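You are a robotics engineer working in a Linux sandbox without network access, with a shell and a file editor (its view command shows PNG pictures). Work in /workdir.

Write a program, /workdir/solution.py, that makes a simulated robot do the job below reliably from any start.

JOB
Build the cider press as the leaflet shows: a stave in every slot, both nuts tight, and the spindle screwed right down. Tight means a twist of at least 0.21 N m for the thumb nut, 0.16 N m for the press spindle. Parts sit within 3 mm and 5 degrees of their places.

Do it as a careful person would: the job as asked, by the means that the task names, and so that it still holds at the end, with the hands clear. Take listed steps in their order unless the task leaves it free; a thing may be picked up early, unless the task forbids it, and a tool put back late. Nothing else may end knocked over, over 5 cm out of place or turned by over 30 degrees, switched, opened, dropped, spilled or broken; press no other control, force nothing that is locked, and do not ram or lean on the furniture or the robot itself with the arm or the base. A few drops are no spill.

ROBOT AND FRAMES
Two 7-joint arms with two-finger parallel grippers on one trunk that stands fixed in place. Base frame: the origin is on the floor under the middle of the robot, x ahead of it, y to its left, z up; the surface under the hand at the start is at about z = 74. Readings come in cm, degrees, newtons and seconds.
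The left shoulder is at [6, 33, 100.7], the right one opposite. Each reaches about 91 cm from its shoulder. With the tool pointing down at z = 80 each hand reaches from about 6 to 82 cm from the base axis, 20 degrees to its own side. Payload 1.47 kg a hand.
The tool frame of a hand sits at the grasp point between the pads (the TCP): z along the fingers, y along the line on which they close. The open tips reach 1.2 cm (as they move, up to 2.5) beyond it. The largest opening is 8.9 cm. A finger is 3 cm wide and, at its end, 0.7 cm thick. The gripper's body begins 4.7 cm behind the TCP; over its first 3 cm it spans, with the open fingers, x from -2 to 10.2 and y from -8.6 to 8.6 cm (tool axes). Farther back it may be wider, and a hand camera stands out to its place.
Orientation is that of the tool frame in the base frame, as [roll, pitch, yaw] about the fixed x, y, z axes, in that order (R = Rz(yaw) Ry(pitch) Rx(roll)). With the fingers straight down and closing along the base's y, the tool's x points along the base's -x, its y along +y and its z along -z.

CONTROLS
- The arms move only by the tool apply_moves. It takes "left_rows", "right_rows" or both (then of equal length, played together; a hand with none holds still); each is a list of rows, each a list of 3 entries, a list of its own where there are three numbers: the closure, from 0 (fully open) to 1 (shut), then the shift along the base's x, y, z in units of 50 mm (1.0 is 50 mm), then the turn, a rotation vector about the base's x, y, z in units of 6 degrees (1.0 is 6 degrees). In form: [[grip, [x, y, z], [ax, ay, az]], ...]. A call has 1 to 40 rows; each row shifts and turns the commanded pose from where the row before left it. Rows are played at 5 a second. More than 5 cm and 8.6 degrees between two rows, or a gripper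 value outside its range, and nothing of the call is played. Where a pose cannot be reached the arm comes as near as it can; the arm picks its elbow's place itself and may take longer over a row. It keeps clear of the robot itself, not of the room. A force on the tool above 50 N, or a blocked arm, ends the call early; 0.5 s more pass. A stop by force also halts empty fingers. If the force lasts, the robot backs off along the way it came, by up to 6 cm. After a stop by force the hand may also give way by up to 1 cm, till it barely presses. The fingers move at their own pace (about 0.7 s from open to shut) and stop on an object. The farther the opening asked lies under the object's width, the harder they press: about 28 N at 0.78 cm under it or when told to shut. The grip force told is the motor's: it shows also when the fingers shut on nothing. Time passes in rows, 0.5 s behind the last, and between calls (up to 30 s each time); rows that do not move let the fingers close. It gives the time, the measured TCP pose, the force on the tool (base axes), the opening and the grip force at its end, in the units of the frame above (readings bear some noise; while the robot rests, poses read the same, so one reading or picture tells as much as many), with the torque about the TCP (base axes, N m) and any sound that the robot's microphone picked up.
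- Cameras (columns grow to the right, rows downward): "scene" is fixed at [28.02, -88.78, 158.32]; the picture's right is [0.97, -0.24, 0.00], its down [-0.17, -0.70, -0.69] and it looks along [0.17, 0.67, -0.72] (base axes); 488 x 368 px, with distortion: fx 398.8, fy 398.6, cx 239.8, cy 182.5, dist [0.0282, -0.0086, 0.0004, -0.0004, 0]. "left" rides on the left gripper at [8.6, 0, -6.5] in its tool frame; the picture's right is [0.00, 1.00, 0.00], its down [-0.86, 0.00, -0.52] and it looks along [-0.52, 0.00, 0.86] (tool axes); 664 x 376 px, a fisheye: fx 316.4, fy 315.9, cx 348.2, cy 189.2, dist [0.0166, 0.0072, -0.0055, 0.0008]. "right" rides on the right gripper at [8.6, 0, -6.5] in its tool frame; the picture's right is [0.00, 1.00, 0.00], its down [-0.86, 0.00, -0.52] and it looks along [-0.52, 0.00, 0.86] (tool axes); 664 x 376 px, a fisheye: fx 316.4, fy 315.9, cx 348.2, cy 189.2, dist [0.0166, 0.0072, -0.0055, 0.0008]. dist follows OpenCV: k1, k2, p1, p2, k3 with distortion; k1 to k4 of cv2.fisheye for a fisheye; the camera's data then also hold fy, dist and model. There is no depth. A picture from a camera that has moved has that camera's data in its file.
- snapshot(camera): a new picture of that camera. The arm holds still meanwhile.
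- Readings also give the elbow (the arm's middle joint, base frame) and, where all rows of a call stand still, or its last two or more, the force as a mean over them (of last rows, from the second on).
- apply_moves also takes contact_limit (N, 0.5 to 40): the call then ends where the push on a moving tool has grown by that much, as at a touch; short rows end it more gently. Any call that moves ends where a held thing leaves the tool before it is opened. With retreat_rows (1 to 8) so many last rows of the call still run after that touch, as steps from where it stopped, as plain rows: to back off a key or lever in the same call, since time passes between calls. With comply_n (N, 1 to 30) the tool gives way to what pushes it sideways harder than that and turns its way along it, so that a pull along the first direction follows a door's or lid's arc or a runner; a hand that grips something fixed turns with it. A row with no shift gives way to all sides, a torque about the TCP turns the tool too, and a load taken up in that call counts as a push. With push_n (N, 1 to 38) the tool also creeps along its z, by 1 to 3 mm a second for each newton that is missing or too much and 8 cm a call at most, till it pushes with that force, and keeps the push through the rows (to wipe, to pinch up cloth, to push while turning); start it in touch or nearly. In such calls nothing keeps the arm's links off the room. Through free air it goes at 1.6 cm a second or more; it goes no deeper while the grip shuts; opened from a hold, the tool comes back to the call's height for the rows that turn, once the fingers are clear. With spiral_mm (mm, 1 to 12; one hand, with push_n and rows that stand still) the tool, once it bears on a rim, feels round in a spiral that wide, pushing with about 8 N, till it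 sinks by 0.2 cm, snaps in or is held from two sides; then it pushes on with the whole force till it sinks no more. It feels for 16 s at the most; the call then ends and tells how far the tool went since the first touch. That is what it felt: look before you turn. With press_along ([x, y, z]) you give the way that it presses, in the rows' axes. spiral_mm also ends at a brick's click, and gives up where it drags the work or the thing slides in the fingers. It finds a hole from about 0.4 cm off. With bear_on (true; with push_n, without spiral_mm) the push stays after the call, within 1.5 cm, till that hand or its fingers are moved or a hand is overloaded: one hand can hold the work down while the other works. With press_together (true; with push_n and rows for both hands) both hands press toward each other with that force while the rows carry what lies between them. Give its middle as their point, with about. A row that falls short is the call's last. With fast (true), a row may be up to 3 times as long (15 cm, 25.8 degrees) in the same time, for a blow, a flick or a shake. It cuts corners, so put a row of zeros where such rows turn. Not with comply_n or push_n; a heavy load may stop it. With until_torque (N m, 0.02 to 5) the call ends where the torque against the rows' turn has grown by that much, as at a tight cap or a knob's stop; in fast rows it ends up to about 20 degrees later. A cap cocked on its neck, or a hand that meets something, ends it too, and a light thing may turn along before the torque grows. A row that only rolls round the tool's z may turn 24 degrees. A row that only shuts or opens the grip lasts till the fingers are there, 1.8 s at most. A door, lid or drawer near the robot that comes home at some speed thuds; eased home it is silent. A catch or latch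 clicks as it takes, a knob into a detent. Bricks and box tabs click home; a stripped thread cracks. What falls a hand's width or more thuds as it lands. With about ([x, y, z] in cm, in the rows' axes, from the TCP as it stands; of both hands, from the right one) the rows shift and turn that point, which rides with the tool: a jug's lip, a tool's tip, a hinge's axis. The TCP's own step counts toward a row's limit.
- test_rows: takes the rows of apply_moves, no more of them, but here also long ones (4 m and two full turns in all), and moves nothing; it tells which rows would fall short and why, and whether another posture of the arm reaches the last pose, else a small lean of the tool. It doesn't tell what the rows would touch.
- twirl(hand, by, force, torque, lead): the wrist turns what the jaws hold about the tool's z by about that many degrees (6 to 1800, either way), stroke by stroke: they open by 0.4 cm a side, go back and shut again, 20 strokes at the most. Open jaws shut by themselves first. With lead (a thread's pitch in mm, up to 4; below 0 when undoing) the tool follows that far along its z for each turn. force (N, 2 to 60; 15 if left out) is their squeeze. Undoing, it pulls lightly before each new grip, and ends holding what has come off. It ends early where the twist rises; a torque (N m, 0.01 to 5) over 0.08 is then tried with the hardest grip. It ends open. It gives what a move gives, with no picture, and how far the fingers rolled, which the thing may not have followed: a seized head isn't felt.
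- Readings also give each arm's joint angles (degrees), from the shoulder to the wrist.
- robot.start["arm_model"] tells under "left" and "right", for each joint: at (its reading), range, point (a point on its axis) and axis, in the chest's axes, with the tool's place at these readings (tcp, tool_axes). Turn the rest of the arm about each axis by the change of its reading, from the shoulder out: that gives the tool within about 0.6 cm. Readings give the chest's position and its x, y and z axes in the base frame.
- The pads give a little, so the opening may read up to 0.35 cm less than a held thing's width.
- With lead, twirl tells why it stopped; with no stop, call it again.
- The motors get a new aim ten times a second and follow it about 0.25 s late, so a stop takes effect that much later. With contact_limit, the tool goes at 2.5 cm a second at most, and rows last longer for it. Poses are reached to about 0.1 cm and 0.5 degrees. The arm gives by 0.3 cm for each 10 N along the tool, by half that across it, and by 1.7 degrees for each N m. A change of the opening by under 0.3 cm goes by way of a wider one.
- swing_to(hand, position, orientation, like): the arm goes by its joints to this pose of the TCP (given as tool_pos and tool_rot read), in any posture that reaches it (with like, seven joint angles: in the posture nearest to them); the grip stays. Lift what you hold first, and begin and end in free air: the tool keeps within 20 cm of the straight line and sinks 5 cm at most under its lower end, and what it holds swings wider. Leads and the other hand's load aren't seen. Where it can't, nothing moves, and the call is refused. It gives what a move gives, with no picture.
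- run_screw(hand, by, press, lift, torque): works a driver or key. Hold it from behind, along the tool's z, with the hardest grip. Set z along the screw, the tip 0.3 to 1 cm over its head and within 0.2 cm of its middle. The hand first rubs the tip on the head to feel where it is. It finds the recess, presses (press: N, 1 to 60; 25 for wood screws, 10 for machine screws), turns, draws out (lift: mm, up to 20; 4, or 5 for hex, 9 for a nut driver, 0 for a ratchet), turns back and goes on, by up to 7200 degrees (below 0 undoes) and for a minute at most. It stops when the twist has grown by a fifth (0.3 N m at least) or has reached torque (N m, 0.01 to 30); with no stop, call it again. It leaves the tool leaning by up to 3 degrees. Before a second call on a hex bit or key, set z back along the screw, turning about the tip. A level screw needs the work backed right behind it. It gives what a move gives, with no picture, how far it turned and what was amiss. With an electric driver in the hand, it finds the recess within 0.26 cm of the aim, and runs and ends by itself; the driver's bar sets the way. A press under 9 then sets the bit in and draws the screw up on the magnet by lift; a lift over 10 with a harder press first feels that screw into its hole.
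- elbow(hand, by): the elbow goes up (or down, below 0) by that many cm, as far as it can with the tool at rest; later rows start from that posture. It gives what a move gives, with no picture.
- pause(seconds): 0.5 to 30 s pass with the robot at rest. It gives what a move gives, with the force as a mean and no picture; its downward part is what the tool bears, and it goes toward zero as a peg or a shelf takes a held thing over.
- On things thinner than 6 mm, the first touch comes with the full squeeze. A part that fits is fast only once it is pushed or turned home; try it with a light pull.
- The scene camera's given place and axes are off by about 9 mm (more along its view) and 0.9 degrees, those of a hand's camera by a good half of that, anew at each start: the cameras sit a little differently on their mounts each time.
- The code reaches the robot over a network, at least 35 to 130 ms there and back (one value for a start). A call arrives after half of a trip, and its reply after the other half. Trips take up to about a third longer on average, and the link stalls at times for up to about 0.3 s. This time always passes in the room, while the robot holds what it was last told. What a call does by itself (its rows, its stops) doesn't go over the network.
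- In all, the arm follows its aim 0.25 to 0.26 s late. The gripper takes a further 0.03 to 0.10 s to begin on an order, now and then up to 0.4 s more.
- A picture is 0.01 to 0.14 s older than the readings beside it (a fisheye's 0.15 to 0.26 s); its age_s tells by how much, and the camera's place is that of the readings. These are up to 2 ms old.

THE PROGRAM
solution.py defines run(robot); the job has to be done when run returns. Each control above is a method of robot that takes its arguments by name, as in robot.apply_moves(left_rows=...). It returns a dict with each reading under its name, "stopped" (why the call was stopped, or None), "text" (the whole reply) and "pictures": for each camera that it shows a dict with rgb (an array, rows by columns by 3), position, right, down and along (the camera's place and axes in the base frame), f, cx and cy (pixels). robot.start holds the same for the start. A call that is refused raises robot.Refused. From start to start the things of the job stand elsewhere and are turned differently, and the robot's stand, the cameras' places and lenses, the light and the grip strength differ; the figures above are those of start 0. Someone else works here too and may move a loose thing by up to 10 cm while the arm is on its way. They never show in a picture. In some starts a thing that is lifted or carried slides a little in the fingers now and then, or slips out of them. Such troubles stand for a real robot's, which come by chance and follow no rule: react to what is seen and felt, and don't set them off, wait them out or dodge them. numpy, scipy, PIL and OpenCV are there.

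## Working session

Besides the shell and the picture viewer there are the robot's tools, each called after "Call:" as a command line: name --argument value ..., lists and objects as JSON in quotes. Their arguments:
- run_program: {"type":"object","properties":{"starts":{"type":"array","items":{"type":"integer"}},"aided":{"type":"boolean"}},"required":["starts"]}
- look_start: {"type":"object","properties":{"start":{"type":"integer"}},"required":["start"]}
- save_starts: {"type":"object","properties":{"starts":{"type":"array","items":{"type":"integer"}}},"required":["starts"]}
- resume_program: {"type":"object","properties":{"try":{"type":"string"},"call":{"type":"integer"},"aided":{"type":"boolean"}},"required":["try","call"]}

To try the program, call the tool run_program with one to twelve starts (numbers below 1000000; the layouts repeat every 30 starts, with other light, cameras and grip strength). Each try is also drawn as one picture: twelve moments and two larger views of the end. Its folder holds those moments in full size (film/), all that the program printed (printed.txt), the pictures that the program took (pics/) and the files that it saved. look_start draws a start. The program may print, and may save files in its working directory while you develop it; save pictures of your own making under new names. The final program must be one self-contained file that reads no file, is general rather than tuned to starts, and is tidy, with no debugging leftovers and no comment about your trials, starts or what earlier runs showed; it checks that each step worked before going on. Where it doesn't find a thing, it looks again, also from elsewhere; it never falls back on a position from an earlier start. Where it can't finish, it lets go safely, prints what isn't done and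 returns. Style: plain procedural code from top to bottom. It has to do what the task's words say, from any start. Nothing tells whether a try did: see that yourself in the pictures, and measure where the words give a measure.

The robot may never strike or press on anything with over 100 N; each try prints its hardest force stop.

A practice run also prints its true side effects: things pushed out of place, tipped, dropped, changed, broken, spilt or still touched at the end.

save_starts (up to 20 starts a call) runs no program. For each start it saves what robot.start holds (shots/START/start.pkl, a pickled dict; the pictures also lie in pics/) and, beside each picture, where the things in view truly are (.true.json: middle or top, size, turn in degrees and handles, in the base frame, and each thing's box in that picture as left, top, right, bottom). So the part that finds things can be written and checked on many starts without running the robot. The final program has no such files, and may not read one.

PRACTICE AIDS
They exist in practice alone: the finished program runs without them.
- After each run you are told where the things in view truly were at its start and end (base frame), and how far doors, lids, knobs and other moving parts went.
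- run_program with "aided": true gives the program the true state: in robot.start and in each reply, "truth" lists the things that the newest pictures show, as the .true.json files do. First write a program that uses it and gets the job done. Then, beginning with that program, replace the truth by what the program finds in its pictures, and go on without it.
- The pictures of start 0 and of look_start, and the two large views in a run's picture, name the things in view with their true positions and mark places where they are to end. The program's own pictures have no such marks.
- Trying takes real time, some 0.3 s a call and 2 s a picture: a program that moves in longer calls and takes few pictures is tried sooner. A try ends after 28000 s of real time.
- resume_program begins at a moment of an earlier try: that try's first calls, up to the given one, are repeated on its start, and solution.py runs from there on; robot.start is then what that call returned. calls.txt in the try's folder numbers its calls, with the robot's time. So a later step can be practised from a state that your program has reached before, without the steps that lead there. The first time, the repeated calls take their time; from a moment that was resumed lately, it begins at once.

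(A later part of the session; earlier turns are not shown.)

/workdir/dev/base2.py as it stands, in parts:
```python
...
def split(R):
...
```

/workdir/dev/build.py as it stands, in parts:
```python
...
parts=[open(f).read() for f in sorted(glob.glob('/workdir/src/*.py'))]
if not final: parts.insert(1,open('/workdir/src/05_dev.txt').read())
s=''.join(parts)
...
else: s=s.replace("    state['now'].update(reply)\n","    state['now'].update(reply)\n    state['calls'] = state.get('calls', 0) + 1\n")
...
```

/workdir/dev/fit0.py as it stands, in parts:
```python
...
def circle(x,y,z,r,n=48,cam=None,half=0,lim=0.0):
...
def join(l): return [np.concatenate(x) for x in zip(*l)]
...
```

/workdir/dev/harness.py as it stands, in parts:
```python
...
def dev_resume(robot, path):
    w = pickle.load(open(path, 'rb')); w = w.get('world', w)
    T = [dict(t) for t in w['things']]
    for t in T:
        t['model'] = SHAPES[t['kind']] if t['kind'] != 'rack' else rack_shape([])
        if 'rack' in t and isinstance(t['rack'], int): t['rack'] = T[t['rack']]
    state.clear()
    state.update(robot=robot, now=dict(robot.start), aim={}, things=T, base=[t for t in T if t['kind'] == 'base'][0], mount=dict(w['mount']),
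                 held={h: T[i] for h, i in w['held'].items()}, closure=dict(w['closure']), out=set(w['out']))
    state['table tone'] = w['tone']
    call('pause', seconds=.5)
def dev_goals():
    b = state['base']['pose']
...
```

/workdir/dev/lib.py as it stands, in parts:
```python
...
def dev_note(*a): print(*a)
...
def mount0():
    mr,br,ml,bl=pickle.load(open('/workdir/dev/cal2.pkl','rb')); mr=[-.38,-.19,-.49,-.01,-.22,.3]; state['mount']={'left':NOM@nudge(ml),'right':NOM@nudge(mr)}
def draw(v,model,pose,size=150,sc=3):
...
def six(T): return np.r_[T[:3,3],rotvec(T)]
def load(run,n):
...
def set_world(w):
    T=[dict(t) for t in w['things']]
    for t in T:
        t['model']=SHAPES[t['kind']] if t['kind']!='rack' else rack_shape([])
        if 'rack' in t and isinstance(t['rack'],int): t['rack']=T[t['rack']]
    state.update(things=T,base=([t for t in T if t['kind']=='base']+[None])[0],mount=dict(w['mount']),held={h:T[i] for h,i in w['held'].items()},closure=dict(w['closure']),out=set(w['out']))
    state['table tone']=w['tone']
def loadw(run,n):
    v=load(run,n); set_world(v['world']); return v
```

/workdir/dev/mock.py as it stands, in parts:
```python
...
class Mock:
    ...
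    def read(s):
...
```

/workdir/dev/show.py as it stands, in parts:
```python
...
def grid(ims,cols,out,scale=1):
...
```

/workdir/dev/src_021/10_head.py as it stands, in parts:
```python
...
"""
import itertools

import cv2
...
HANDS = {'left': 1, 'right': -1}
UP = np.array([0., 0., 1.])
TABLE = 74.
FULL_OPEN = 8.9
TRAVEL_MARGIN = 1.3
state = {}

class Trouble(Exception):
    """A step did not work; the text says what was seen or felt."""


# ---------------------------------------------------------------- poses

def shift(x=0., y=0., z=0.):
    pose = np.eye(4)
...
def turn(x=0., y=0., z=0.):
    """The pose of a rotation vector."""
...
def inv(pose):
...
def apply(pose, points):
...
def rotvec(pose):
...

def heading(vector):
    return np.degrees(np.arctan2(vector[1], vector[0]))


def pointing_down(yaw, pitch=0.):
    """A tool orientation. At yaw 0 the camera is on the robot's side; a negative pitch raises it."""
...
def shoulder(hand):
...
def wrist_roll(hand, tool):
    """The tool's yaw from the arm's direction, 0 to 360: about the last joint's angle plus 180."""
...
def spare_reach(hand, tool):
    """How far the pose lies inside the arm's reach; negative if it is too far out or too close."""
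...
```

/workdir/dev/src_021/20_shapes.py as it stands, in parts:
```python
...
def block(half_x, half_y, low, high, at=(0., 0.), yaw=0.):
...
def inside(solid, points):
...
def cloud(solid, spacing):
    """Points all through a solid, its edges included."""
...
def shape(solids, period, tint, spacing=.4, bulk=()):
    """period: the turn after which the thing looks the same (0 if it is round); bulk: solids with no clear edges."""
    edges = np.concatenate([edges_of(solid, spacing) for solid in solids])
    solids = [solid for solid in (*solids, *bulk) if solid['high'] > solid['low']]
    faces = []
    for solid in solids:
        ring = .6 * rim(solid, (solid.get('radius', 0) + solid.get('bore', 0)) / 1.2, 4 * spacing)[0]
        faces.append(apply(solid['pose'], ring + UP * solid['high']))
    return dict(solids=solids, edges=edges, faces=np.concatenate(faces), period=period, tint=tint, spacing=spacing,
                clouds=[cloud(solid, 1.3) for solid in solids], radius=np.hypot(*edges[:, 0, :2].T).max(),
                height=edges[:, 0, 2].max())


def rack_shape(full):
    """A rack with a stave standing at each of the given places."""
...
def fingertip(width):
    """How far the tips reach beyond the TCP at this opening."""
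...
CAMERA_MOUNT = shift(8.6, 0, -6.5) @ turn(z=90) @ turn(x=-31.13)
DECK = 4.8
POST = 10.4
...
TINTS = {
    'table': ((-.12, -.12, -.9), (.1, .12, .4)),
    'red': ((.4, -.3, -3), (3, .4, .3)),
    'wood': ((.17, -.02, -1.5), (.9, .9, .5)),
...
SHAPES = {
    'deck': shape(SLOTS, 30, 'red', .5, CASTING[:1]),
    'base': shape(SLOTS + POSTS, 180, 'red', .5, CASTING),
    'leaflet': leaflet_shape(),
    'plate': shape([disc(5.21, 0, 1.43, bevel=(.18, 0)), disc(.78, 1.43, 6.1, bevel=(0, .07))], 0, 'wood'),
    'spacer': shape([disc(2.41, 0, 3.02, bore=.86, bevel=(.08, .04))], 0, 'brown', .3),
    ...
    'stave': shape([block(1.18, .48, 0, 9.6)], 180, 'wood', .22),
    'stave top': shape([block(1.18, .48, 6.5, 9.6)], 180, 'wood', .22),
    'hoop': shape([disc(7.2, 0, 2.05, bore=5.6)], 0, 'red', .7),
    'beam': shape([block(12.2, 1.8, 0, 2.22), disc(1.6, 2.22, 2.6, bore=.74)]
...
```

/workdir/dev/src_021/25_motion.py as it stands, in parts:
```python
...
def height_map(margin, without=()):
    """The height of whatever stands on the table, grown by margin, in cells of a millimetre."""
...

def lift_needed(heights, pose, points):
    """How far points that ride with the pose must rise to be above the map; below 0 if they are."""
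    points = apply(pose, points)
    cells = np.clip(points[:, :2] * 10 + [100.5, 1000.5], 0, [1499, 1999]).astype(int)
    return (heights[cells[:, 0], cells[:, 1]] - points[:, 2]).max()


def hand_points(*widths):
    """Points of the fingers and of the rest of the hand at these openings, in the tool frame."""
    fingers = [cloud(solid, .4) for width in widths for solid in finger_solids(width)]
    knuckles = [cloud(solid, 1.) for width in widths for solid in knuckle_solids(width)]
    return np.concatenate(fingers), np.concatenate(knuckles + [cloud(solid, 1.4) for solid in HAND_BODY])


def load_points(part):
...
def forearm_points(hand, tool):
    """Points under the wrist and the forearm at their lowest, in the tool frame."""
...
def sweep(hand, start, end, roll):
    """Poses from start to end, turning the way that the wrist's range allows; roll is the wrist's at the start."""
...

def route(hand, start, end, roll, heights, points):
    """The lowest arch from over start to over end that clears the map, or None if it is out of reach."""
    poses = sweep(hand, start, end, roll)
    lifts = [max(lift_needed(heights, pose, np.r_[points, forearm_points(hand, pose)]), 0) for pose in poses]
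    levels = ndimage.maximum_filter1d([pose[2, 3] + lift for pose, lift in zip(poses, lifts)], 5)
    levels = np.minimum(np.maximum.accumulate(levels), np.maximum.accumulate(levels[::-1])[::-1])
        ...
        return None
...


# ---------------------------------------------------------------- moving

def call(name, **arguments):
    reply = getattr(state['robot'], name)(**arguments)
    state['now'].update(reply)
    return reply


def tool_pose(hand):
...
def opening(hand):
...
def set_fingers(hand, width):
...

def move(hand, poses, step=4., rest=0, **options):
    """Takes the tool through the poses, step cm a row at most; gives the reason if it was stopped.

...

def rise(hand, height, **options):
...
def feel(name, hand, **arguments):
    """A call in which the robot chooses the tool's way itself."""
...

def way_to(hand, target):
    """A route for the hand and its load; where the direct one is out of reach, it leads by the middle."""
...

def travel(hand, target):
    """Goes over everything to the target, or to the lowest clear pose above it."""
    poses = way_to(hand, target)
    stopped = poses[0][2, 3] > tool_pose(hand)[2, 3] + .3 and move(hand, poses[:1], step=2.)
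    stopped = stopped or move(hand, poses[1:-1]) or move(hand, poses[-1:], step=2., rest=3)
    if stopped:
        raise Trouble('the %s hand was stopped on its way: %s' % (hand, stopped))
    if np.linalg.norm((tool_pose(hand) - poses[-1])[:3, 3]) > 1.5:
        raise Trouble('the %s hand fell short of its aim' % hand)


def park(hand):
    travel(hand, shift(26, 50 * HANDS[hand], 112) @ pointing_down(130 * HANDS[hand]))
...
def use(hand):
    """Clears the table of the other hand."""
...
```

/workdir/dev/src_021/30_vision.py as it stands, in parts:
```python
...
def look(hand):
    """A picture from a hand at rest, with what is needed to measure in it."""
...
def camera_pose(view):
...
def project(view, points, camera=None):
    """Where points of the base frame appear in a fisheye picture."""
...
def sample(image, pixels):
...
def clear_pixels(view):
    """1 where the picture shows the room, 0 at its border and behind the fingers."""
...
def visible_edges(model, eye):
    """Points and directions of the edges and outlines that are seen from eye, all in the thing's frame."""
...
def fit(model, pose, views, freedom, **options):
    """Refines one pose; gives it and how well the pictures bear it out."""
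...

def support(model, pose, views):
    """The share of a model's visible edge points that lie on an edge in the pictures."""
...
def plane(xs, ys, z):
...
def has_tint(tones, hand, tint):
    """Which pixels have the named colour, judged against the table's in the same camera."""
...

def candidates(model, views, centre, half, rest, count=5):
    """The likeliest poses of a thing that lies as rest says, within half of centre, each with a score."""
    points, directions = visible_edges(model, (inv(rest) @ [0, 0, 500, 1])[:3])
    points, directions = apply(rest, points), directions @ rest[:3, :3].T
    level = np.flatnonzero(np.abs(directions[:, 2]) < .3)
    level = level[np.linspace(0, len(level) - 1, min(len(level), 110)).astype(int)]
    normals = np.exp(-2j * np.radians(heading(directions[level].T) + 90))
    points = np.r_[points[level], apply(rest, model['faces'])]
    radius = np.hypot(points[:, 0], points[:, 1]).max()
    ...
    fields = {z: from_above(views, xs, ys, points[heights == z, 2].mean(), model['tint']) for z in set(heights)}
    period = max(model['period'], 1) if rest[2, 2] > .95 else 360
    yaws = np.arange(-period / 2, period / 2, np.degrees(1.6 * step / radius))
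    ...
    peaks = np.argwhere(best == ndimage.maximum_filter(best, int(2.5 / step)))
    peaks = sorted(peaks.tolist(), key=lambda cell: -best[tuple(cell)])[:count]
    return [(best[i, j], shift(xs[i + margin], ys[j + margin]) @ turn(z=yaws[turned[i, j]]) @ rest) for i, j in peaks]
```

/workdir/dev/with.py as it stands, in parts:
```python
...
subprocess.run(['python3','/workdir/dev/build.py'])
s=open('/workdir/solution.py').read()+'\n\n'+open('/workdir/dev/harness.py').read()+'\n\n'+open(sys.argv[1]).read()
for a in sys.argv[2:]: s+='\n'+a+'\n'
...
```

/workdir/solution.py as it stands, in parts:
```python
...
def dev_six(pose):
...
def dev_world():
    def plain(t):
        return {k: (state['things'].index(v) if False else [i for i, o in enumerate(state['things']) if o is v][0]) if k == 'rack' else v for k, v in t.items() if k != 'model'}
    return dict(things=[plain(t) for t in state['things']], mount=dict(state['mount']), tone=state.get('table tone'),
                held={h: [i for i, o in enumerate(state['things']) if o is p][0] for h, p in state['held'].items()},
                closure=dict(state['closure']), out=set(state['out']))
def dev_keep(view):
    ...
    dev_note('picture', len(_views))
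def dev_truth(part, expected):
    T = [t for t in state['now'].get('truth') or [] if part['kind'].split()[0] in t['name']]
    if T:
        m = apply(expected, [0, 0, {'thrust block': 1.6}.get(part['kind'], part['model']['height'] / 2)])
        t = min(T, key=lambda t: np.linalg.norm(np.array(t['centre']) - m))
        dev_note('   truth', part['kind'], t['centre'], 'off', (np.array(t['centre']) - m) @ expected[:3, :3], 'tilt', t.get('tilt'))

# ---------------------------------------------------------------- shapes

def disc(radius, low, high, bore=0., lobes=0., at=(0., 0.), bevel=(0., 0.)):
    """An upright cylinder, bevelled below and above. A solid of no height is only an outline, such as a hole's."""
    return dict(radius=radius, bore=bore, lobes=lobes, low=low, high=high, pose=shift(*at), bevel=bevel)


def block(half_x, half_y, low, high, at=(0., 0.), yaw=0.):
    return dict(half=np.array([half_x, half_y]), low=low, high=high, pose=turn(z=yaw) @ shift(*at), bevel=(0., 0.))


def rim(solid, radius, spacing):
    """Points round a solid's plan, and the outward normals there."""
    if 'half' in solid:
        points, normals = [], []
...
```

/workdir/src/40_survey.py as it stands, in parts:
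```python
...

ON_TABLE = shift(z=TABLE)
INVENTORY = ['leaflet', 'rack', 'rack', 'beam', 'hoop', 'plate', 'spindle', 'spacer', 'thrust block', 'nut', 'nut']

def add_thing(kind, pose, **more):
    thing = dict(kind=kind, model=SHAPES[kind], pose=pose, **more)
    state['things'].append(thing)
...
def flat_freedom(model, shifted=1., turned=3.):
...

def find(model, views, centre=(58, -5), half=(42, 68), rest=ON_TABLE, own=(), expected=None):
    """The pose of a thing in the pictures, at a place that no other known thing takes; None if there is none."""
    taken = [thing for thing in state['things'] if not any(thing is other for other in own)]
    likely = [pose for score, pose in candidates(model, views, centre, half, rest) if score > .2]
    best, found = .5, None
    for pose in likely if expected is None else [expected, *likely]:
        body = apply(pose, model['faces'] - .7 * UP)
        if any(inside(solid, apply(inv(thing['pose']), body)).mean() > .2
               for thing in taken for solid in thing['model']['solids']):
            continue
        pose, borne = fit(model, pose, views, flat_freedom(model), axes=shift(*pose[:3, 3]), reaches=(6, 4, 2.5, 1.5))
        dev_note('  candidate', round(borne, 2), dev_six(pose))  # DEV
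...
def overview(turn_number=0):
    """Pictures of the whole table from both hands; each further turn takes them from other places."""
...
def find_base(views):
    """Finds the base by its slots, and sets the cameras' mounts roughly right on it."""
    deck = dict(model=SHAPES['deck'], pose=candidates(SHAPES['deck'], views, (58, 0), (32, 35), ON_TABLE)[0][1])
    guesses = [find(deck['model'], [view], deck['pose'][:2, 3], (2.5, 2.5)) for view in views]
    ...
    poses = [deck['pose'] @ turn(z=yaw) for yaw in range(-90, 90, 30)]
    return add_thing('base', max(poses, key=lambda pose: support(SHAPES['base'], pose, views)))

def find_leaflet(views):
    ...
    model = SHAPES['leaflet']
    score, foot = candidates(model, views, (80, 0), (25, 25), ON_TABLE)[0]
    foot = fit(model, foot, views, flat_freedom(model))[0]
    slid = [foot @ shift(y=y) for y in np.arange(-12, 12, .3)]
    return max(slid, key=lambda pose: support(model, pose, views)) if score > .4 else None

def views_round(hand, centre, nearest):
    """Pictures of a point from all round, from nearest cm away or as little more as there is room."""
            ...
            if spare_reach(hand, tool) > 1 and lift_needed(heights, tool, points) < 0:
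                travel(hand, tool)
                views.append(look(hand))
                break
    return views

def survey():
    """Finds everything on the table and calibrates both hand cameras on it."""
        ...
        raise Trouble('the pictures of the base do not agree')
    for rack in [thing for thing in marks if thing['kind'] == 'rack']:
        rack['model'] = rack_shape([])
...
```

```bash
cd /workdir && grep -h " check " runs/021_start*/log.txt | cut -d']' -f2- | awk '{printf "%s\n",$0}' | sort | tr -s ' ' | cut -c7- | paste - - - | cut -c1-200; grep -h "screw\|twirl" runs/021_start1/log.txt | cut -c1-250 | sed -n '1,4p;13,16p;30,50p'
```

```text
 beam 0.86 [-0.02 0.09 0. 0. 0. -0.29]	 beam 0.87 [ 0.09 0.03 0. 0. 0. -0.05]	 beam 0.93 [-0.04 -0.04 0. 0. 0. -0.02]
 hoop 0.34 [-0.13 0.05 0. 0. 0. -0. ]	 hoop 0.7 [-0.13 0.1 0. 0. 0. -0. ]	 hoop 0.82 [-0.16 -0.04 0. 0. 0. -0. ]
 nut 0.64 [-0.07 0.01 0. 0. 0. -0. ]	 nut 0.65 [-0.03 0.01 0. 0. 0. -0. ]	 nut 0.69 [ 0.03 0.04 0. 0. 0. -0. ]
 nut 0.73 [0.01 0.02 0. 0. 0. 0. ]	 nut 0.8 [-0.01 0.01 0. 0. 0. 0. ]	 nut 0.8 [-0.02 0.02 0. 0. 0. -0. ]
 plate 0.88 [ 0. -0.04 0. 0. 0. -0. ]	 plate 0.88 [-0.01 -0.01 0. 0. 0. -0. ]	 plate 0.91 [ 0.05 -0.01 0. 0. 0. -0. ]
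 spacer 0.65 [ 0.06 0.03 0. 0. 0. -0. ]	 spacer 0.75 [-0.1 0.02 0. 0. 0. -0. ]	 spacer 0.8 [ 0.01 -0.09 0. 0. 0. 0. ]
 spindle 0.52 [0.09 0.06 0. 0. 0. 0.35]	 spindle 0.54 [-0.05 0.11 0. 0. 0. -0.1 ]	 spindle 0.62 [-0.03 -0.05 0. 0. 0. 1.09]
 stave 0.46 [ 0.01 -0.2 0. 0. 0. -1.03]	 stave 0.48 [ 0.16 -0.05 0. 0. 0. -1.41]	 stave 0.52 [-0.09 0.08 0. 0. 0. 1.82]
 stave 0.54 [ 0.08 0. 0. 0. 0. -0.43]	 stave 0.54 [-0.11 0.01 0. 0. 0. -0.1 ]	 stave 0.57 [-0.08 -0.02 0. 0. 0. 1.12]
 stave 0.59 [ 0.03 0. 0. 0. 0. -0.54]	 stave 0.61 [-0.05 0.03 0. 0. 0. -0.24]	 stave 0.61 [-0.09 0.01 0. 0. 0. 0.46]
 stave 0.63 [ 0.01 0.04 0. 0. 0. -0.05]	 stave 0.63 [ 0.09 -0.01 0. 0. 0. -0.45]	 stave 0.63 [-0.02 -0.02 0. 0. 0. -0.49]
 stave 0.63 [-0.08 -0.01 0. 0. 0. 1.15]	 stave 0.63 [-0.12 -0.03 0. 0. 0. 1.39]	 stave 0.63 [-0.13 0.02 0. 0. 0. 0.65]
 stave 0.63 [0.16 0.01 0. 0. 0. 0.85]	 stave 0.65 [ 0.01 0.01 0. 0. 0. -0.05]	 stave 0.65 [ 0.08 -0.04 0. 0. 0. 0.13]
 stave 0.65 [-0.02 0.03 0. 0. 0. 0.16]	 stave 0.65 [-0.03 0.04 0. 0. 0. -0.36]	 stave 0.65 [-0.04 0.02 0. 0. 0. -0.34]
 stave 0.7 [ 0.08 -0.03 0. 0. 0. 0.04]	 stave 0.7 [ 0.12 -0.01 0. 0. 0. 0.54]	 stave 0.7 [-0.04 -0.02 0. 0. 0. -0.99]
 stave 0.74 [-0.01 0.01 0. 0. 0. -0.07]	 stave 0.74 [-0.07 -0.02 0. 0. 0. -1.2 ]	 stave 0.76 [-0.07 -0.03 0. 0. 0. -0.18]
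 stave 0.76 [0.09 0.04 0. 0. 0. 1.43]	 stave 0.78 [-0.01 -0.02 0. 0. 0. -0.35]	 stave 0.78 [-0.13 0.04 0. 0. 0. 0.74]
 stave 0.8 [-0.1 -0.04 0. 0. 0. 0.28]	 stave 0.82 [ 0.01 0. 0. 0. 0. -0.44]	 stave 0.83 [-0.04 0.07 0. 0. 0. -0.11]
 stave 0.87 [-0.03 0.01 0. 0. 0. 0.48]	 stave 0.89 [-0.09 -0.05 0. 0. 0. -0.74]	 stave 0.89 [0.03 0.02 0. 0. 0. 0.26]
 thrust block 0.69 [-0.12 0.1 0. 0. 0. 0. ]	 thrust block 0.92 [-0.03 -0.04 0. 0. 0. -0. ]	 thrust block 0.93 [-0.15 -0.04 0. 0. 0. -0. ]
[500 934s] screw nut 0.67 [ -0.03  -0.02   0.72   0.     0.   165.  ]
[503 965s] twirl None [ 0.01 -0.05  0.1  -0.4   0.4   0.07] -25.5 strokes: 4
[505 966s] screw nut 0.8 [ -0.03   0.     0.7    0.     0.   165.  ]
[508 996s] twirl None [ 0.04 -0.01  0.15 -0.2  -0.2  -0.13] -25.4 strokes: 4
[530 1122s] screw nut 0.81 [ -0.06   0.03   0.04   0.     0.   165.  ]
[533 1136s] twirl the twist at the wrist rose to the torque asked for [-0.02 -0.01  0.03 -0.02  0.3   9.37] -34.6 stopped: the twist at the wrist rose to the torque asked for
[535 1137s] screw end nut 0.9 [ -0.08   0.03  -0.03   0.     0.   165.  ]
[564 1183s] screw nut 0.76 [ -0.06  -0.01   0.82   0.     0.   150.  ]
[599 1386s] screw end nut 0.81 [ -0.13   0.05  -0.04   0.     0.   150.  ]
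[627 1437s] screw spindle 0.67 [  -0.03    0.06    1.84   -0.     -0.   -119.85]
[630 1468s] twirl None [-0.03 -0.01  0.35  0.1  -0.2  -0.18] -9.2 strokes: 4
[632 1470s] screw spindle 0.59 [  -0.03    0.07    1.45   -0.     -0.   -119.05]
[635 1491s] twirl None [  -0.02    0.      0.39   -0.31   -0.16 -179.88] 155.2 strokes: 3
[637 1493s] screw spindle 0.64 [  -0.06    0.06    1.04   -0.     -0.   -119.92]
[640 1519s] twirl None [  -0.03    0.04    0.32    0.16    0.16 -179.86] 153.8 strokes: 3
[642 1520s] screw spindle 0.59 [  -0.07    0.03    0.61   -0.     -0.   -120.01]
[645 1566s] twirl the twist at the wrist rose to the torque asked for [ 0.07  0.03  0.41  0.27 -0.11 43.75] 4.9 stopped: the twist at the wrist rose to the torque asked for
[647 1568s] screw end spindle 0.26 [  -0.07    0.02    0.52   -0.     -0.   -116.54]
```

```bash
cd /workdir && python3 - <<'E'
def sub(path, old, new, count=1):
    s=open(path).read(); assert old in s, (path, old); open(path,'w').write(s.replace(old,new,count))
# head
sub('src/10_head.py','''class Trouble(Exception):
    """A step did not work; the text says what was seen or felt."""
''','''class Trouble(Exception):
    """The work cannot go on; the text says what was seen or felt."""


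class Mishap(Trouble):
    """A step did not work, but may be tried again."""
''')
sub('src/10_head.py','import itertools\n','import functools\nimport itertools\n')
sub('src/10_head.py','''def heading(vector):''','''def angle_of(pose):
    return np.linalg.norm(rotvec(pose))


def heading(vector):''')
# shapes
sub('src/20_shapes.py','''    return dict(solids=solids, edges=edges, faces=np.concatenate(faces), period=period, tint=tint, spacing=spacing,
                clouds=[cloud(solid, 1.3) for solid in solids], radius=np.hypot(*edges[:, 0, :2].T).max(),
                height=edges[:, 0, 2].max())
''','''    widest = max(solids, key=lambda solid: solid.get('radius') or solid['half'].max())
    return dict(solids=solids, edges=edges, faces=np.concatenate(faces), period=period, tint=tint, spacing=spacing,
                clouds=[cloud(solid, 1.3) for solid in solids], middle=UP * (widest['low'] + widest['high']) / 2)


def upper_part(model, low):
    """The model with only those edges and outlines that lie above low."""
    return dict(model, edges=model['edges'][model['edges'][:, 0, 2] > low],
                solids=[solid for solid in model['solids'] if solid['high'] > low])


def upside_down(model):
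    return shift(*model['middle']) @ turn(x=180) @ shift(*-model['middle'])


def occupied(points, things):
    """Which of the points lie inside one of the things."""
    return np.any([inside(solid, apply(inv(thing['pose']), points))
                   for thing in things for solid in thing['model']['solids']], 0)
''')
sub('src/20_shapes.py',"""    'stave top': shape([block(1.18, .48, 6.5, 9.6)], 180, 'wood', .22),\n""","")
sub('src/20_shapes.py',"""    'table': ((-.12, -.12, -.9), (.1, .12, .4)),\n""","")
s=open('src/20_shapes.py').read()
s+="""# What is seen of a part from above once it is in the press.
IN_PRESS = dict(SHAPES, stave=upper_part(SHAPES['stave'], 8.6), spindle=upper_part(SHAPES['spindle'], 6.))
"""
open('src/20_shapes.py','w').write(s)

# motion
s=open('src/25_motion.py').read()
s=s.replace('''def hand_points(*widths):''','''@functools.lru_cache(64)
def hand_points(*widths):''')
a=s.index('def route('); b=s.index('# ---------------------------------------------------------------- moving')
s=s[:a]+'''def sweeps(hand, start, end, roll):
    """The direct sweep, then some that bend aside over the table, and last one that leads by the middle."""
    direct = sweep(hand, start, end, roll)
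    yield direct
    bends = []
    for distance, yaw in itertools.product((8, 16, 26), range(0, 360, 30)):
        place = start[:3, 3] + distance * turn(z=yaw)[:3, 0]
        pose = direct[int(len(direct) * distance / (distance + np.linalg.norm(end[:3, 3] - place) + 1e-6))]
        swing = heading(place - shoulder(hand)) - heading(pose[:3, 3] - shoulder(hand))
        if on_table(place):
            bends.append(shift(*place[:2], pose[2, 3]) @ turn(z=swing) @ shift(*-pose[:3, 3]) @ pose)
    for bend in bends + [shift(48, 22 * HANDS[hand], 100) @ pointing_down(180)]:
        yield sweep(hand, start, bend, roll) + sweep(hand, bend, end, wrist_roll(hand, bend))[1:]


def on_table(place, margin=0.):
    """Whether a place lies within the part of the table on which the things stood."""
    low, high = state['table']
    return (place[:2] > low + margin).all() and (place[:2] < high - margin).all()


def arch(hand, poses, heights, points):
    """The poses raised to the lowest arch that clears the map, or None if that is out of reach."""
    levels = [pose[2, 3] + max(lift_needed(heights, pose, np.r_[points, forearm_points(hand, pose)]), 0)
              for pose in poses]
    levels = ndimage.maximum_filter1d(levels, 5)
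    levels = np.minimum(np.maximum.accumulate(levels), np.maximum.accumulate(levels[::-1])[::-1])
    raised = [shift(z=level - pose[2, 3]) @ pose for level, pose in zip(levels, poses)]
    return raised if min(spare_reach(hand, pose) for pose in raised) > -.5 else None


def route(hand, target):
    """Poses that lead to the target, or to the lowest clear pose above it.

    A load is carried low, round things rather than over them where that is not much farther.
    """
    held, start = state['held'].get(hand), tool_pose(hand)
    points = np.concatenate([*hand_points(opening(hand)), *([load_points(held)] if held else [])])
    heights = np.maximum(height_map(TRAVEL_MARGIN, without=[held]), TABLE + 2)
    floor = min(start[2, 3], target[2, 3])
    least, best = np.inf, None
    for poses in sweeps(hand, start, target, state['now'][hand + '_joint angles'][6] + 180):
        poses = arch(hand, [shift(z=floor - pose[2, 3]) @ pose for pose in poses] if held else poses, heights, points)
        if poses:
            places = np.array(poses)[:, :3, 3]
            cost = np.linalg.norm(np.diff(places[:, :2], axis=0), axis=1) @ (places[1:, 2] - floor + 1)
            if cost < least:
                least, best = cost, poses
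            if not held:
                break
    if not best:
        raise Mishap('there is no clear way for the %s hand' % hand)
    end = shift(z=max(lift_needed(heights, target, np.r_[points, forearm_points(hand, target)]), 0)) @ target
    return best[:-1:2] + [best[-1], end]


'''+s[b:]
s=s.replace('''    reply = getattr(state['robot'], name)(**arguments)
    state['now'].update(reply)
    return reply
''','''    """Calls the robot, keeps its readings and follows what the hands hold."""
    try:
        reply = getattr(state['robot'], name)(**arguments)
    except state['robot'].Refused as refusal:
        raise Mishap('the robot refused: %s' % refusal)
    state['now'].update(reply)
    for hand, part in list(state['held'].items()):
        part['pose'] = tool_pose(hand) @ part['grip']
        if opening(hand) < .5:
            del state['held'][hand]
            raise Mishap('the %s has slipped out of the fingers' % part['kind'])
    return reply
''')
a=s.index('def way_to('); b=s.index('def park(')
s=s[:a]+'''def travel(hand, target):
    poses, loaded = route(hand, target), hand in state['held']
    stopped = poses[0][2, 3] > tool_pose(hand)[2, 3] + .3 and move(hand, poses[:1], step=1. if loaded else 2.)
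    stopped = stopped or move(hand, poses[1:-1], step=2.7) or move(hand, poses[-1:], step=2., rest=3)
    if stopped:
        raise Mishap('the %s hand was stopped on its way: %s' % (hand, stopped))
    error = inv(poses[-1]) @ tool_pose(hand)
    if np.linalg.norm(error[:3, 3]) > 1.5 or angle_of(error) > 5:
        raise Mishap('the %s hand fell short of its aim' % hand)


'''+s[b:]
s=s.replace('def move(hand, poses, step=4., rest=0','def move(hand, poses, step=1., rest=0')
open('src/25_motion.py','w').write(s)

# vision
sub('src/30_vision.py','''def support(model, pose, views):''','''def best_of(model, poses, views):
    return max(poses, key=lambda pose: support(model, pose, views))


def support(model, pose, views):''')
sub('src/40_survey.py','''max(poses, key=lambda pose: support(SHAPES['base'], pose, views))''','''best_of(SHAPES['base'], poses, views)''')
sub('src/40_survey.py','''    slid = [foot @ shift(y=y) for y in np.arange(-12, 12, .3)]
    return max(slid, key=lambda pose: support(model, pose, views)) if score > .4 else None''','''    return best_of(model, [foot @ shift(y=y) for y in np.arange(-12, 12, .3)], views) if score > .4 else None''')
sub('src/40_survey.py','''        body = apply(pose, model['faces'] - .7 * UP)
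        if any(inside(solid, apply(inv(thing['pose']), body)).mean() > .2
               for thing in taken for solid in thing['model']['solids']):
            continue
''','''        if occupied(apply(pose, model['faces'] - .7 * UP), taken).mean() > .25:
            continue
''')
sub('src/40_survey.py',"half=(42, 68), rest=ON_TABLE, own","half=(42, 68), own")
sub('src/40_survey.py',"candidates(model, views, centre, half, rest)","candidates(model, views, centre, half)")
sub('src/40_survey.py',"(32, 35), ON_TABLE)","(32, 35))")
sub('src/40_survey.py',"(25, 25), ON_TABLE)","(25, 25))")
sub('src/40_survey.py',"ON_TABLE = shift(z=TABLE)\n","")
sub('src/40_survey.py',"thing = dict(kind=kind, model=SHAPES[kind], pose=pose, **more)","thing = dict(kind=kind, model=SHAPES[kind], pose=pose, status='standing', **more)")
sub('src/40_survey.py',"""    for rack in [thing""","""    places = np.array([thing['pose'][:2, 3] for thing in marks])
    state['table'] = places.min(0), places.max(0)
    for rack in [thing""")
sub('src/30_vision.py','''def candidates(model, views, centre, half, rest, count=5):
    """The likeliest poses of a thing that lies as rest says, within half of centre, each with a score."""
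    points, directions = visible_edges(model, (inv(rest) @ [0, 0, 500, 1])[:3])
    points, directions = apply(rest, points), directions @ rest[:3, :3].T
''','''def candidates(model, views, centre, half):
    """The five likeliest poses of a thing that stands on the table within half of centre, each with a score."""
    points, directions = visible_edges(model, 500 * UP)
''')
sub('src/30_vision.py',"points = np.r_[points[level], apply(rest, model['faces'])]","points = np.r_[points[level], model['faces']] + TABLE * UP")
sub('src/30_vision.py',"period = max(model['period'], 1) if rest[2, 2] > .95 else 360","period = max(model['period'], 1)")
sub('src/30_vision.py',"[:count]\n","[:5]\n")
sub('src/30_vision.py',"shift(xs[i + margin], ys[j + margin]) @ turn(z=yaws[turned[i, j]]) @ rest)","shift(xs[i + margin], ys[j + margin], TABLE) @ turn(z=yaws[turned[i, j]]))")
E
cat > src/35_hunt.py <<'E'


# ---------------------------------------------------------------- seeing a part that lies anyhow

def fresh_clues(view, tint, known):
    """A picture's edges (angles doubled) and its pixels of the tint, less what the known things account for."""
    lines, cover = np.ones_like(clear_pixels(view)), np.ones_like(clear_pixels(view))
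    for thing in known:
        points, directions = visible_edges(thing['model'], (inv(thing['pose']) @ camera_pose(view))[:3, 3])
        ends = points[:, None] + directions[:, None] * thing['model']['spacing'] * [[-.7], [.7]]
        cv2.polylines(lines, np.round(project(view, apply(thing['pose'], ends))).astype(np.int32), False, 0, 3)
        for points in thing['model']['clouds'] if thing['model']['tint'] == tint else []:
            outline = cv2.convexHull(np.round(project(view, apply(thing['pose'], points))).astype(np.int32))
            cv2.fillConvexPoly(cover, outline, .6)
    tone = cv2.GaussianBlur(view['tone'], (0, 0), .7)
    doubled = ((cv2.Sobel(tone, -1, 1, 0) + 1j * cv2.Sobel(tone, -1, 0, 1)) ** 2).sum(2) / 64
    edges = lines * doubled / (np.abs(doubled) + 10 ** 2)
    colour = cover * has_tint(tone, view['hand'], tint)
    return (np.dstack([edges.real, edges.imag, colour]) * clear_pixels(view)[..., None]).astype(np.float32)


def likeness(poses, edges, body, views, clues):
    """Scores many poses at once by the clues along these edges and at these points inside the part."""
    turns, places, count = poses[:, :3, :3], poses[:, None, :3, 3], len(edges)
    points = np.r_[edges[:, 0], edges[:, 0] + .05 * edges[:, 1], body] @ turns.transpose(0, 2, 1) + places
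    sharp = shown = colour = 0
    for view, clue in zip(views, clues):
        eyes = ((camera_pose(view)[:3, 3] - places) @ turns)[:, 0]
        facing = np.maximum(*[eyes @ edges[:, face].T - (edges[:, 0] * edges[:, face]).sum(1) for face in (2, 3)]) > 2
        pixels = project(view, points)
        found = sample(clue, pixels)
        along = (pixels[:, count:2 * count] - pixels[:, :count]) @ [1, 1j]
        across = -along ** 2 / (np.abs(along) ** 2 + 1e-9)
        sharp += (facing * (found[:, :count, 0] * across.real + found[:, :count, 1] * across.imag)).sum(1)
        shown += facing.sum(1)
        colour += found[:, 2 * count:, 2].mean(1) / len(views)
    return (.03 + sharp / np.maximum(shown, 1)) * colour ** 2


def many_poses(turns, places):
    poses = np.tile(np.eye(4), (len(turns), 1, 1))
    poses[:, :3, :3], poses[:, :3, 3] = turns.as_matrix(), places
    return poses


def scatter(body, views, clues, known, centre, half):
    """Many poses that put the body on free places where the pictures have its tint; half of them lie square."""
    random, count = state['random'], 30000
    spots = random.uniform([*(centre[:2] - half), TABLE], [*(centre[:2] + half), TABLE + 23], (600, 1000, 3))
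    votes = sum(sample(clue[..., 2], project(view, spots)) for view, clue in zip(views, clues)).ravel()
    best = np.argsort(-votes)[:count]
    spots = spots.reshape(-1, 3)[best]
    weights = ~occupied(spots, known) * votes[best].astype(float) ** 6 + 1e-9
    angles = random.uniform(-180, 180, (count, 3))
    angles[::2, :2] = 90 * np.round(angles[::2, :2] / 90)
    turns = Rotation.from_euler('zyz', angles, degrees=True)
    places = random.choice(spots, count, p=weights / weights.sum())
    return many_poses(turns, places - turns.apply(random.choice(body, count)))


def hunt(model, views, known, centre, half):
    """The likeliest poses of a part that lies anyhow within half of centre: the best of many are bred on."""
    random = state['random']
    clues = [fresh_clues(view, model['tint'], known) for view in views]
    body = random.uniform(model['edges'][:, 0].min(0), model['edges'][:, 0].max(0), (1000, 3))
    body = body[occupied(body, [dict(model=model, pose=np.eye(4))])][:16] - model['middle']
    edges = random.permutation(model['edges'])[:48]
    edges[:, 0] -= model['middle']
    lever = np.sqrt(edges[:, 0].var(0).sum() - edges[:, 0].var(0))
    poses, kin = scatter(body, views, clues, known, centre, half), 1
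    for keep, blur in (600, 5), (300, 4), (150, 3), (100, 2.5), (60, 2), (40, 1.5), (30, 1.5), (20, 1), (12, 1), (5, 1):
        poses[:, 2, 3] = np.maximum(poses[:, 2, 3], TABLE - (poses[:, 2, :3] @ edges[:, 0].T).min(1))
        blurred = [cv2.GaussianBlur(clue, (0, 0), blur) for clue in clues]
        scores = np.concatenate([likeness(some, edges, body, views, blurred) for some in np.array_split(poses, 15)])
        best = np.arange(0, len(poses), kin) + scores.reshape(-1, kin).argmax(1)
        best = best[np.argsort(-scores[best])[:keep]]
        winners, kin = poses[best], 24
        noise = (random.normal(size=(keep, kin, 6)) * np.linspace(0, blur / 9, kin)[:, None]).reshape(-1, 6)
        poses = np.repeat(winners, kin, 0) @ many_poses(Rotation.from_rotvec(noise[:, 3:] / lever), noise[:, :3])
    dev_note('hunt scores', scores[best])  # DEV
    return list(winners[scores[best] > .11] @ shift(*-model['middle']))
E
cat > src/50_plan.py <<'E'


# ---------------------------------------------------------------- choosing grips

# width: between the pads; band: the heights on the part that they may hold; spots: where, in its plan;
# step: the turn from one equal grip to the next; lead: how far it slides into its place.
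PARTS = {
    'plate': dict(width=1.59, band=(3.3, 6.1), spots=[(0, 0)], step=15, lead=0.),
    'spacer': dict(width=4.8, band=(.8, 3.), spots=[(0, 0)], step=15, lead=4.7),
    'thrust block': dict(width=3.75, band=(.8, 2.7), spots=[(0, 0)], step=15, lead=1.7),
    'stave': dict(width=1., band=(7.6, 9.6), spots=[(0, 0)], step=180, lead=1.8),
    'hoop': dict(width=1.81, band=(.6, 2.05), spots=[(0, 6.3), (0, -6.3)], step=30, lead=1.05),
    'beam': dict(width=3.6, band=(.6, 2.2), spots=[(0, 0), (3.5, 0)], step=180, lead=3.6),
    'nut': dict(width=2.9, band=(.35, 1.6), spots=[(0, 0)], step=15, lead=.6),
    'spindle': dict(width=4.86, band=(6., 7.7), spots=[(0, 0)], step=60, lead=3.4),
}
# For a part that lies on its side: the width, the band measured from its axis, the turn about that axis,
# and places along it.
SIDE_GRIPS = {
    'stave': [(2.36, (-.33, .48), 90, (8.1, 6.5, 4.8)), (1., (-.6, 1.18), 0, (8.1, 6.5, 4.8))],
    'nut': [(2.9, (-1.28, 1.5), 0, (1.2, 1.45))],
    'spacer': [(4.8, (-1.28, 1.5), 0, (1.4, 1.8))],
    'thrust block': [(3.75, (-1.28, 1.5), 0, (1.4, 1.8))],
    'spindle': [(5.38, (-1.28, 1.5), 30, (6.4,))],
}
REVERSIBLE = 'stave', 'spacer', 'nut'
PITCHES = 0, -10, 10, -20, 20, -28, 28, -36, 36, -45, -57
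HOVER = 7.
WIDE_GAP = 1.6
NARROW_GAP = .8


def grip_pose(width, band, pitch):
    """The tool's pose over the origin, with the lowest corner of the pads at the foot of the band."""
    (low, high), side, angle = band, 1 if pitch > 0 else -1, np.radians(abs(pitch))
    aside = min(1.5 * np.cos(angle), (high - low) / 3 / max(np.tan(angle), 1e-6))
    return shift(-side * aside, 0, low) @ pointing_down(0, pitch) @ shift(-1.5 * side, 0, -fingertip(width))


def top_grips(kind):
    """Grips from above on an upright part: the width, the tool's pose in the part's frame, and a cost."""
    width, band = PARTS[kind]['width'], PARTS[kind]['band']
    return [(width, shift(*spot) @ grip_pose(width, band, pitch), abs(spot[0]) + .3 * bool(pitch) - .01 * pitch)
            for spot in PARTS[kind]['spots'] for pitch in PITCHES]


def side_grips(kind):
    return [(width, turn(z=yaw) @ shift(z=place) @ turn(y=side) @ grip_pose(width, band, pitch), .3 * rank)
            for width, band, yaw, places in SIDE_GRIPS.get(kind, []) for rank, place in enumerate(places)
            for side in (-90, 90) for pitch in PITCHES]


def alike(kind, pose):
    return [pose @ turn(z=yaw) for yaw in range(0, 360, PARTS[kind]['step'])]


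def surroundings(ignored):
    """Maps to check a hand against: each with whether it is for the fingers, and the cost of reaching into it."""
    return [(height_map(margin, ignored if fingers else []), fingers, cost) for margin, fingers, cost in (
        (.05, True, np.inf), (.5, False, np.inf), (.5, True, 1.), (1.1, False, 1.5), (2., False, .5))]


def pose_cost(hand, tool, widths, maps, lift):
    """How awkward a pose is that the tool comes down to from lift above; infinite if it cannot be taken."""
    lean = np.degrees(np.arccos(np.clip(-tool[2, 2], -1, 1)))
    if lean > 65 or abs(tool[2, 1]) > .35:
        return np.inf
    reach = min(spare_reach(hand, tool), spare_reach(hand, shift(z=lift) @ tool))
    roll = abs(wrist_roll(hand, tool) - 180)
    if reach < -.3 or roll > 160 - max(lean - 25, 0) or lift_needed(maps[-1][0], tool, forearm_points(hand, tool)) > 0:
        return np.inf
    cost = max(3 - reach, 0) ** 2 / 3 + (roll / 170) ** 4 + (lean / 31) ** 2 + 20 * tool[2, 1] ** 2
    for heights, fingers, penalty in maps:
        if cost < np.inf and lift_needed(heights, tool, hand_points(*widths)[not fingers]) > 0:
            cost += penalty
    return cost


def best_pose(hand, poses, grip, gap, maps, lift):
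    """Which of a part's poses suits the hand best with this grip, after its cost."""
    width, tool, _ = grip
    costs = [pose_cost(hand, pose @ tool, (width, width + gap), maps, lift) for pose in poses]
    return min(costs), poses[np.argmin(costs)]


def plan(parts, grips, goals, lead, gap=WIDE_GAP, skew=0):
    """The best choice of part, hand and grip to bring one of the parts to one of the goals; None if there is none.

    With a skew the fingers come down askew, and turn the part as they shut.
    """
    kind, starts = parts[0]['kind'], []
    for part in parts:
        maps, poses = surroundings([part]), alike(kind, part['pose'] @ turn(z=skew))
        poses += [pose @ upside_down(part['model']) for pose in poses if kind in REVERSIBLE]
        for hand, (number, grip) in itertools.product(HANDS, enumerate(grips)):
            cost, start = best_pose(hand, poses, grip, gap, maps, HOVER)
            cost += grip[2] + .4 * (hand not in state['out']) + .02 * np.linalg.norm((start - goals[0])[:3, 3])
            cost += 3 * sum(np.abs(start @ grip[1] - failed)[:3, :3].max() < .1 for failed in part.get('failed', []))
            starts.append((cost, hand, number, part, start))
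    staves = [thing for thing in state['things'] if thing['kind'] == 'stave' and kind == 'hoop']
    maps, ends, least, best = surroundings(parts + staves), {}, np.inf, None
    for cost, hand, number, part, start in sorted(starts, key=lambda start: start[0]):
        if cost < least:
            if (hand, number) not in ends:
                ends[hand, number] = best_pose(hand, goals, grips[number], NARROW_GAP, maps,
                                               11. if kind == 'stave' else lead + 2)
            if cost + ends[hand, number][0] < least:
                least = cost + ends[hand, number][0]
                best = dict(part=part, hand=hand, width=grips[number][0], tool=grips[number][1], gap=gap, lead=lead,
                            turned=inv(part['pose']) @ start, goal=ends[hand, number][1])
                best['cost'] = least  # DEV
    return best


def has_room(part, poses, margin):
    """For each of the poses, whether the part could stand so, margin away from everything else."""
    heights, points = height_map(margin, [part]), np.concatenate(part['model']['clouds'])
    return [lift_needed(heights, shift(z=.1) @ pose, points) < 0 for pose in poses]


def free_poses(part, rests):
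    """Poses in which the part rests on the table, at the four roomiest places near it and the press."""
    room = cv2.distanceTransform((height_map(0., [part]) <= TABLE).astype(np.uint8), cv2.DIST_L2, 5) / 10
    places = [place for place in plane(np.arange(20, 90, 2), np.arange(-50, 51, 2), TABLE).reshape(-1, 3)
              if on_table(place, 3.)]
    between = (part['pose'] + state['base']['pose'])[:3, 3] / 2
    places.sort(key=lambda place: .1 * np.linalg.norm(place - between) - min(room[map_cells(place)], 11))
    chosen = []
    for place in places:
        if len(chosen) < 4 and all(np.linalg.norm(place - other) > 8 for other in chosen):
            chosen.append(place)
    poses = [shift(*place) @ turn(z=yaw) @ rest for place in chosen for yaw in range(0, 360, 20) for rest in rests]
    return list(itertools.compress(poses, has_room(part, poses, 2.)))


def ways_to_rest(kind):
    """Lists of poses on a level place: upright, and for a stave also flat."""
    flat = [shift(z=.48) @ turn(x=side) @ shift(z=-4.8) for side in (-90, 90)]
    return [[np.eye(4)], flat] if kind == 'stave' else [[np.eye(4)]]


def plan_stopover(part):
    """A way to set a part that lies awkwardly down at a free place, from where it can be taken as usual."""
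    kind = part['kind']
    tries = [(WIDE_GAP, 0), (NARROW_GAP, 0)]
    for skew in 25, -25, 40, -40:
        if kind == 'stave':
            tries.append((2., skew))
        if kind == 'beam' and all(has_room(part, [part['pose'] @ turn(z=yaw) for yaw in np.linspace(0, skew, 8)], 1.)):
            tries.append((FULL_OPEN - PARTS[kind]['width'], skew))
    for rests in ways_to_rest(kind):
        goals = free_poses(part, rests)
        for gap, skew in tries if goals else []:
            choice = plan([part], top_grips(kind) + side_grips(kind), goals, 0., gap, skew)
            if choice:
                return choice
    return None


def choose(parts, goal):
    """The next carry towards the goal. Parts that have gone astray come first, as they may lie in the way."""
    kind = parts[0]['kind']
    for group in filter(None, ([part for part in parts if part['status'] == 'astray'], parts)):
        direct = group, top_grips(kind), alike(kind, goal), PARTS[kind]['lead']
        choice = plan(*direct) or plan(*direct, NARROW_GAP) or plan_stopover(group[0])
        if choice:
            return choice
    raise Trouble('no hand can bring the %s to its place' % kind)
E
cat > src/60_handle.py <<'E'


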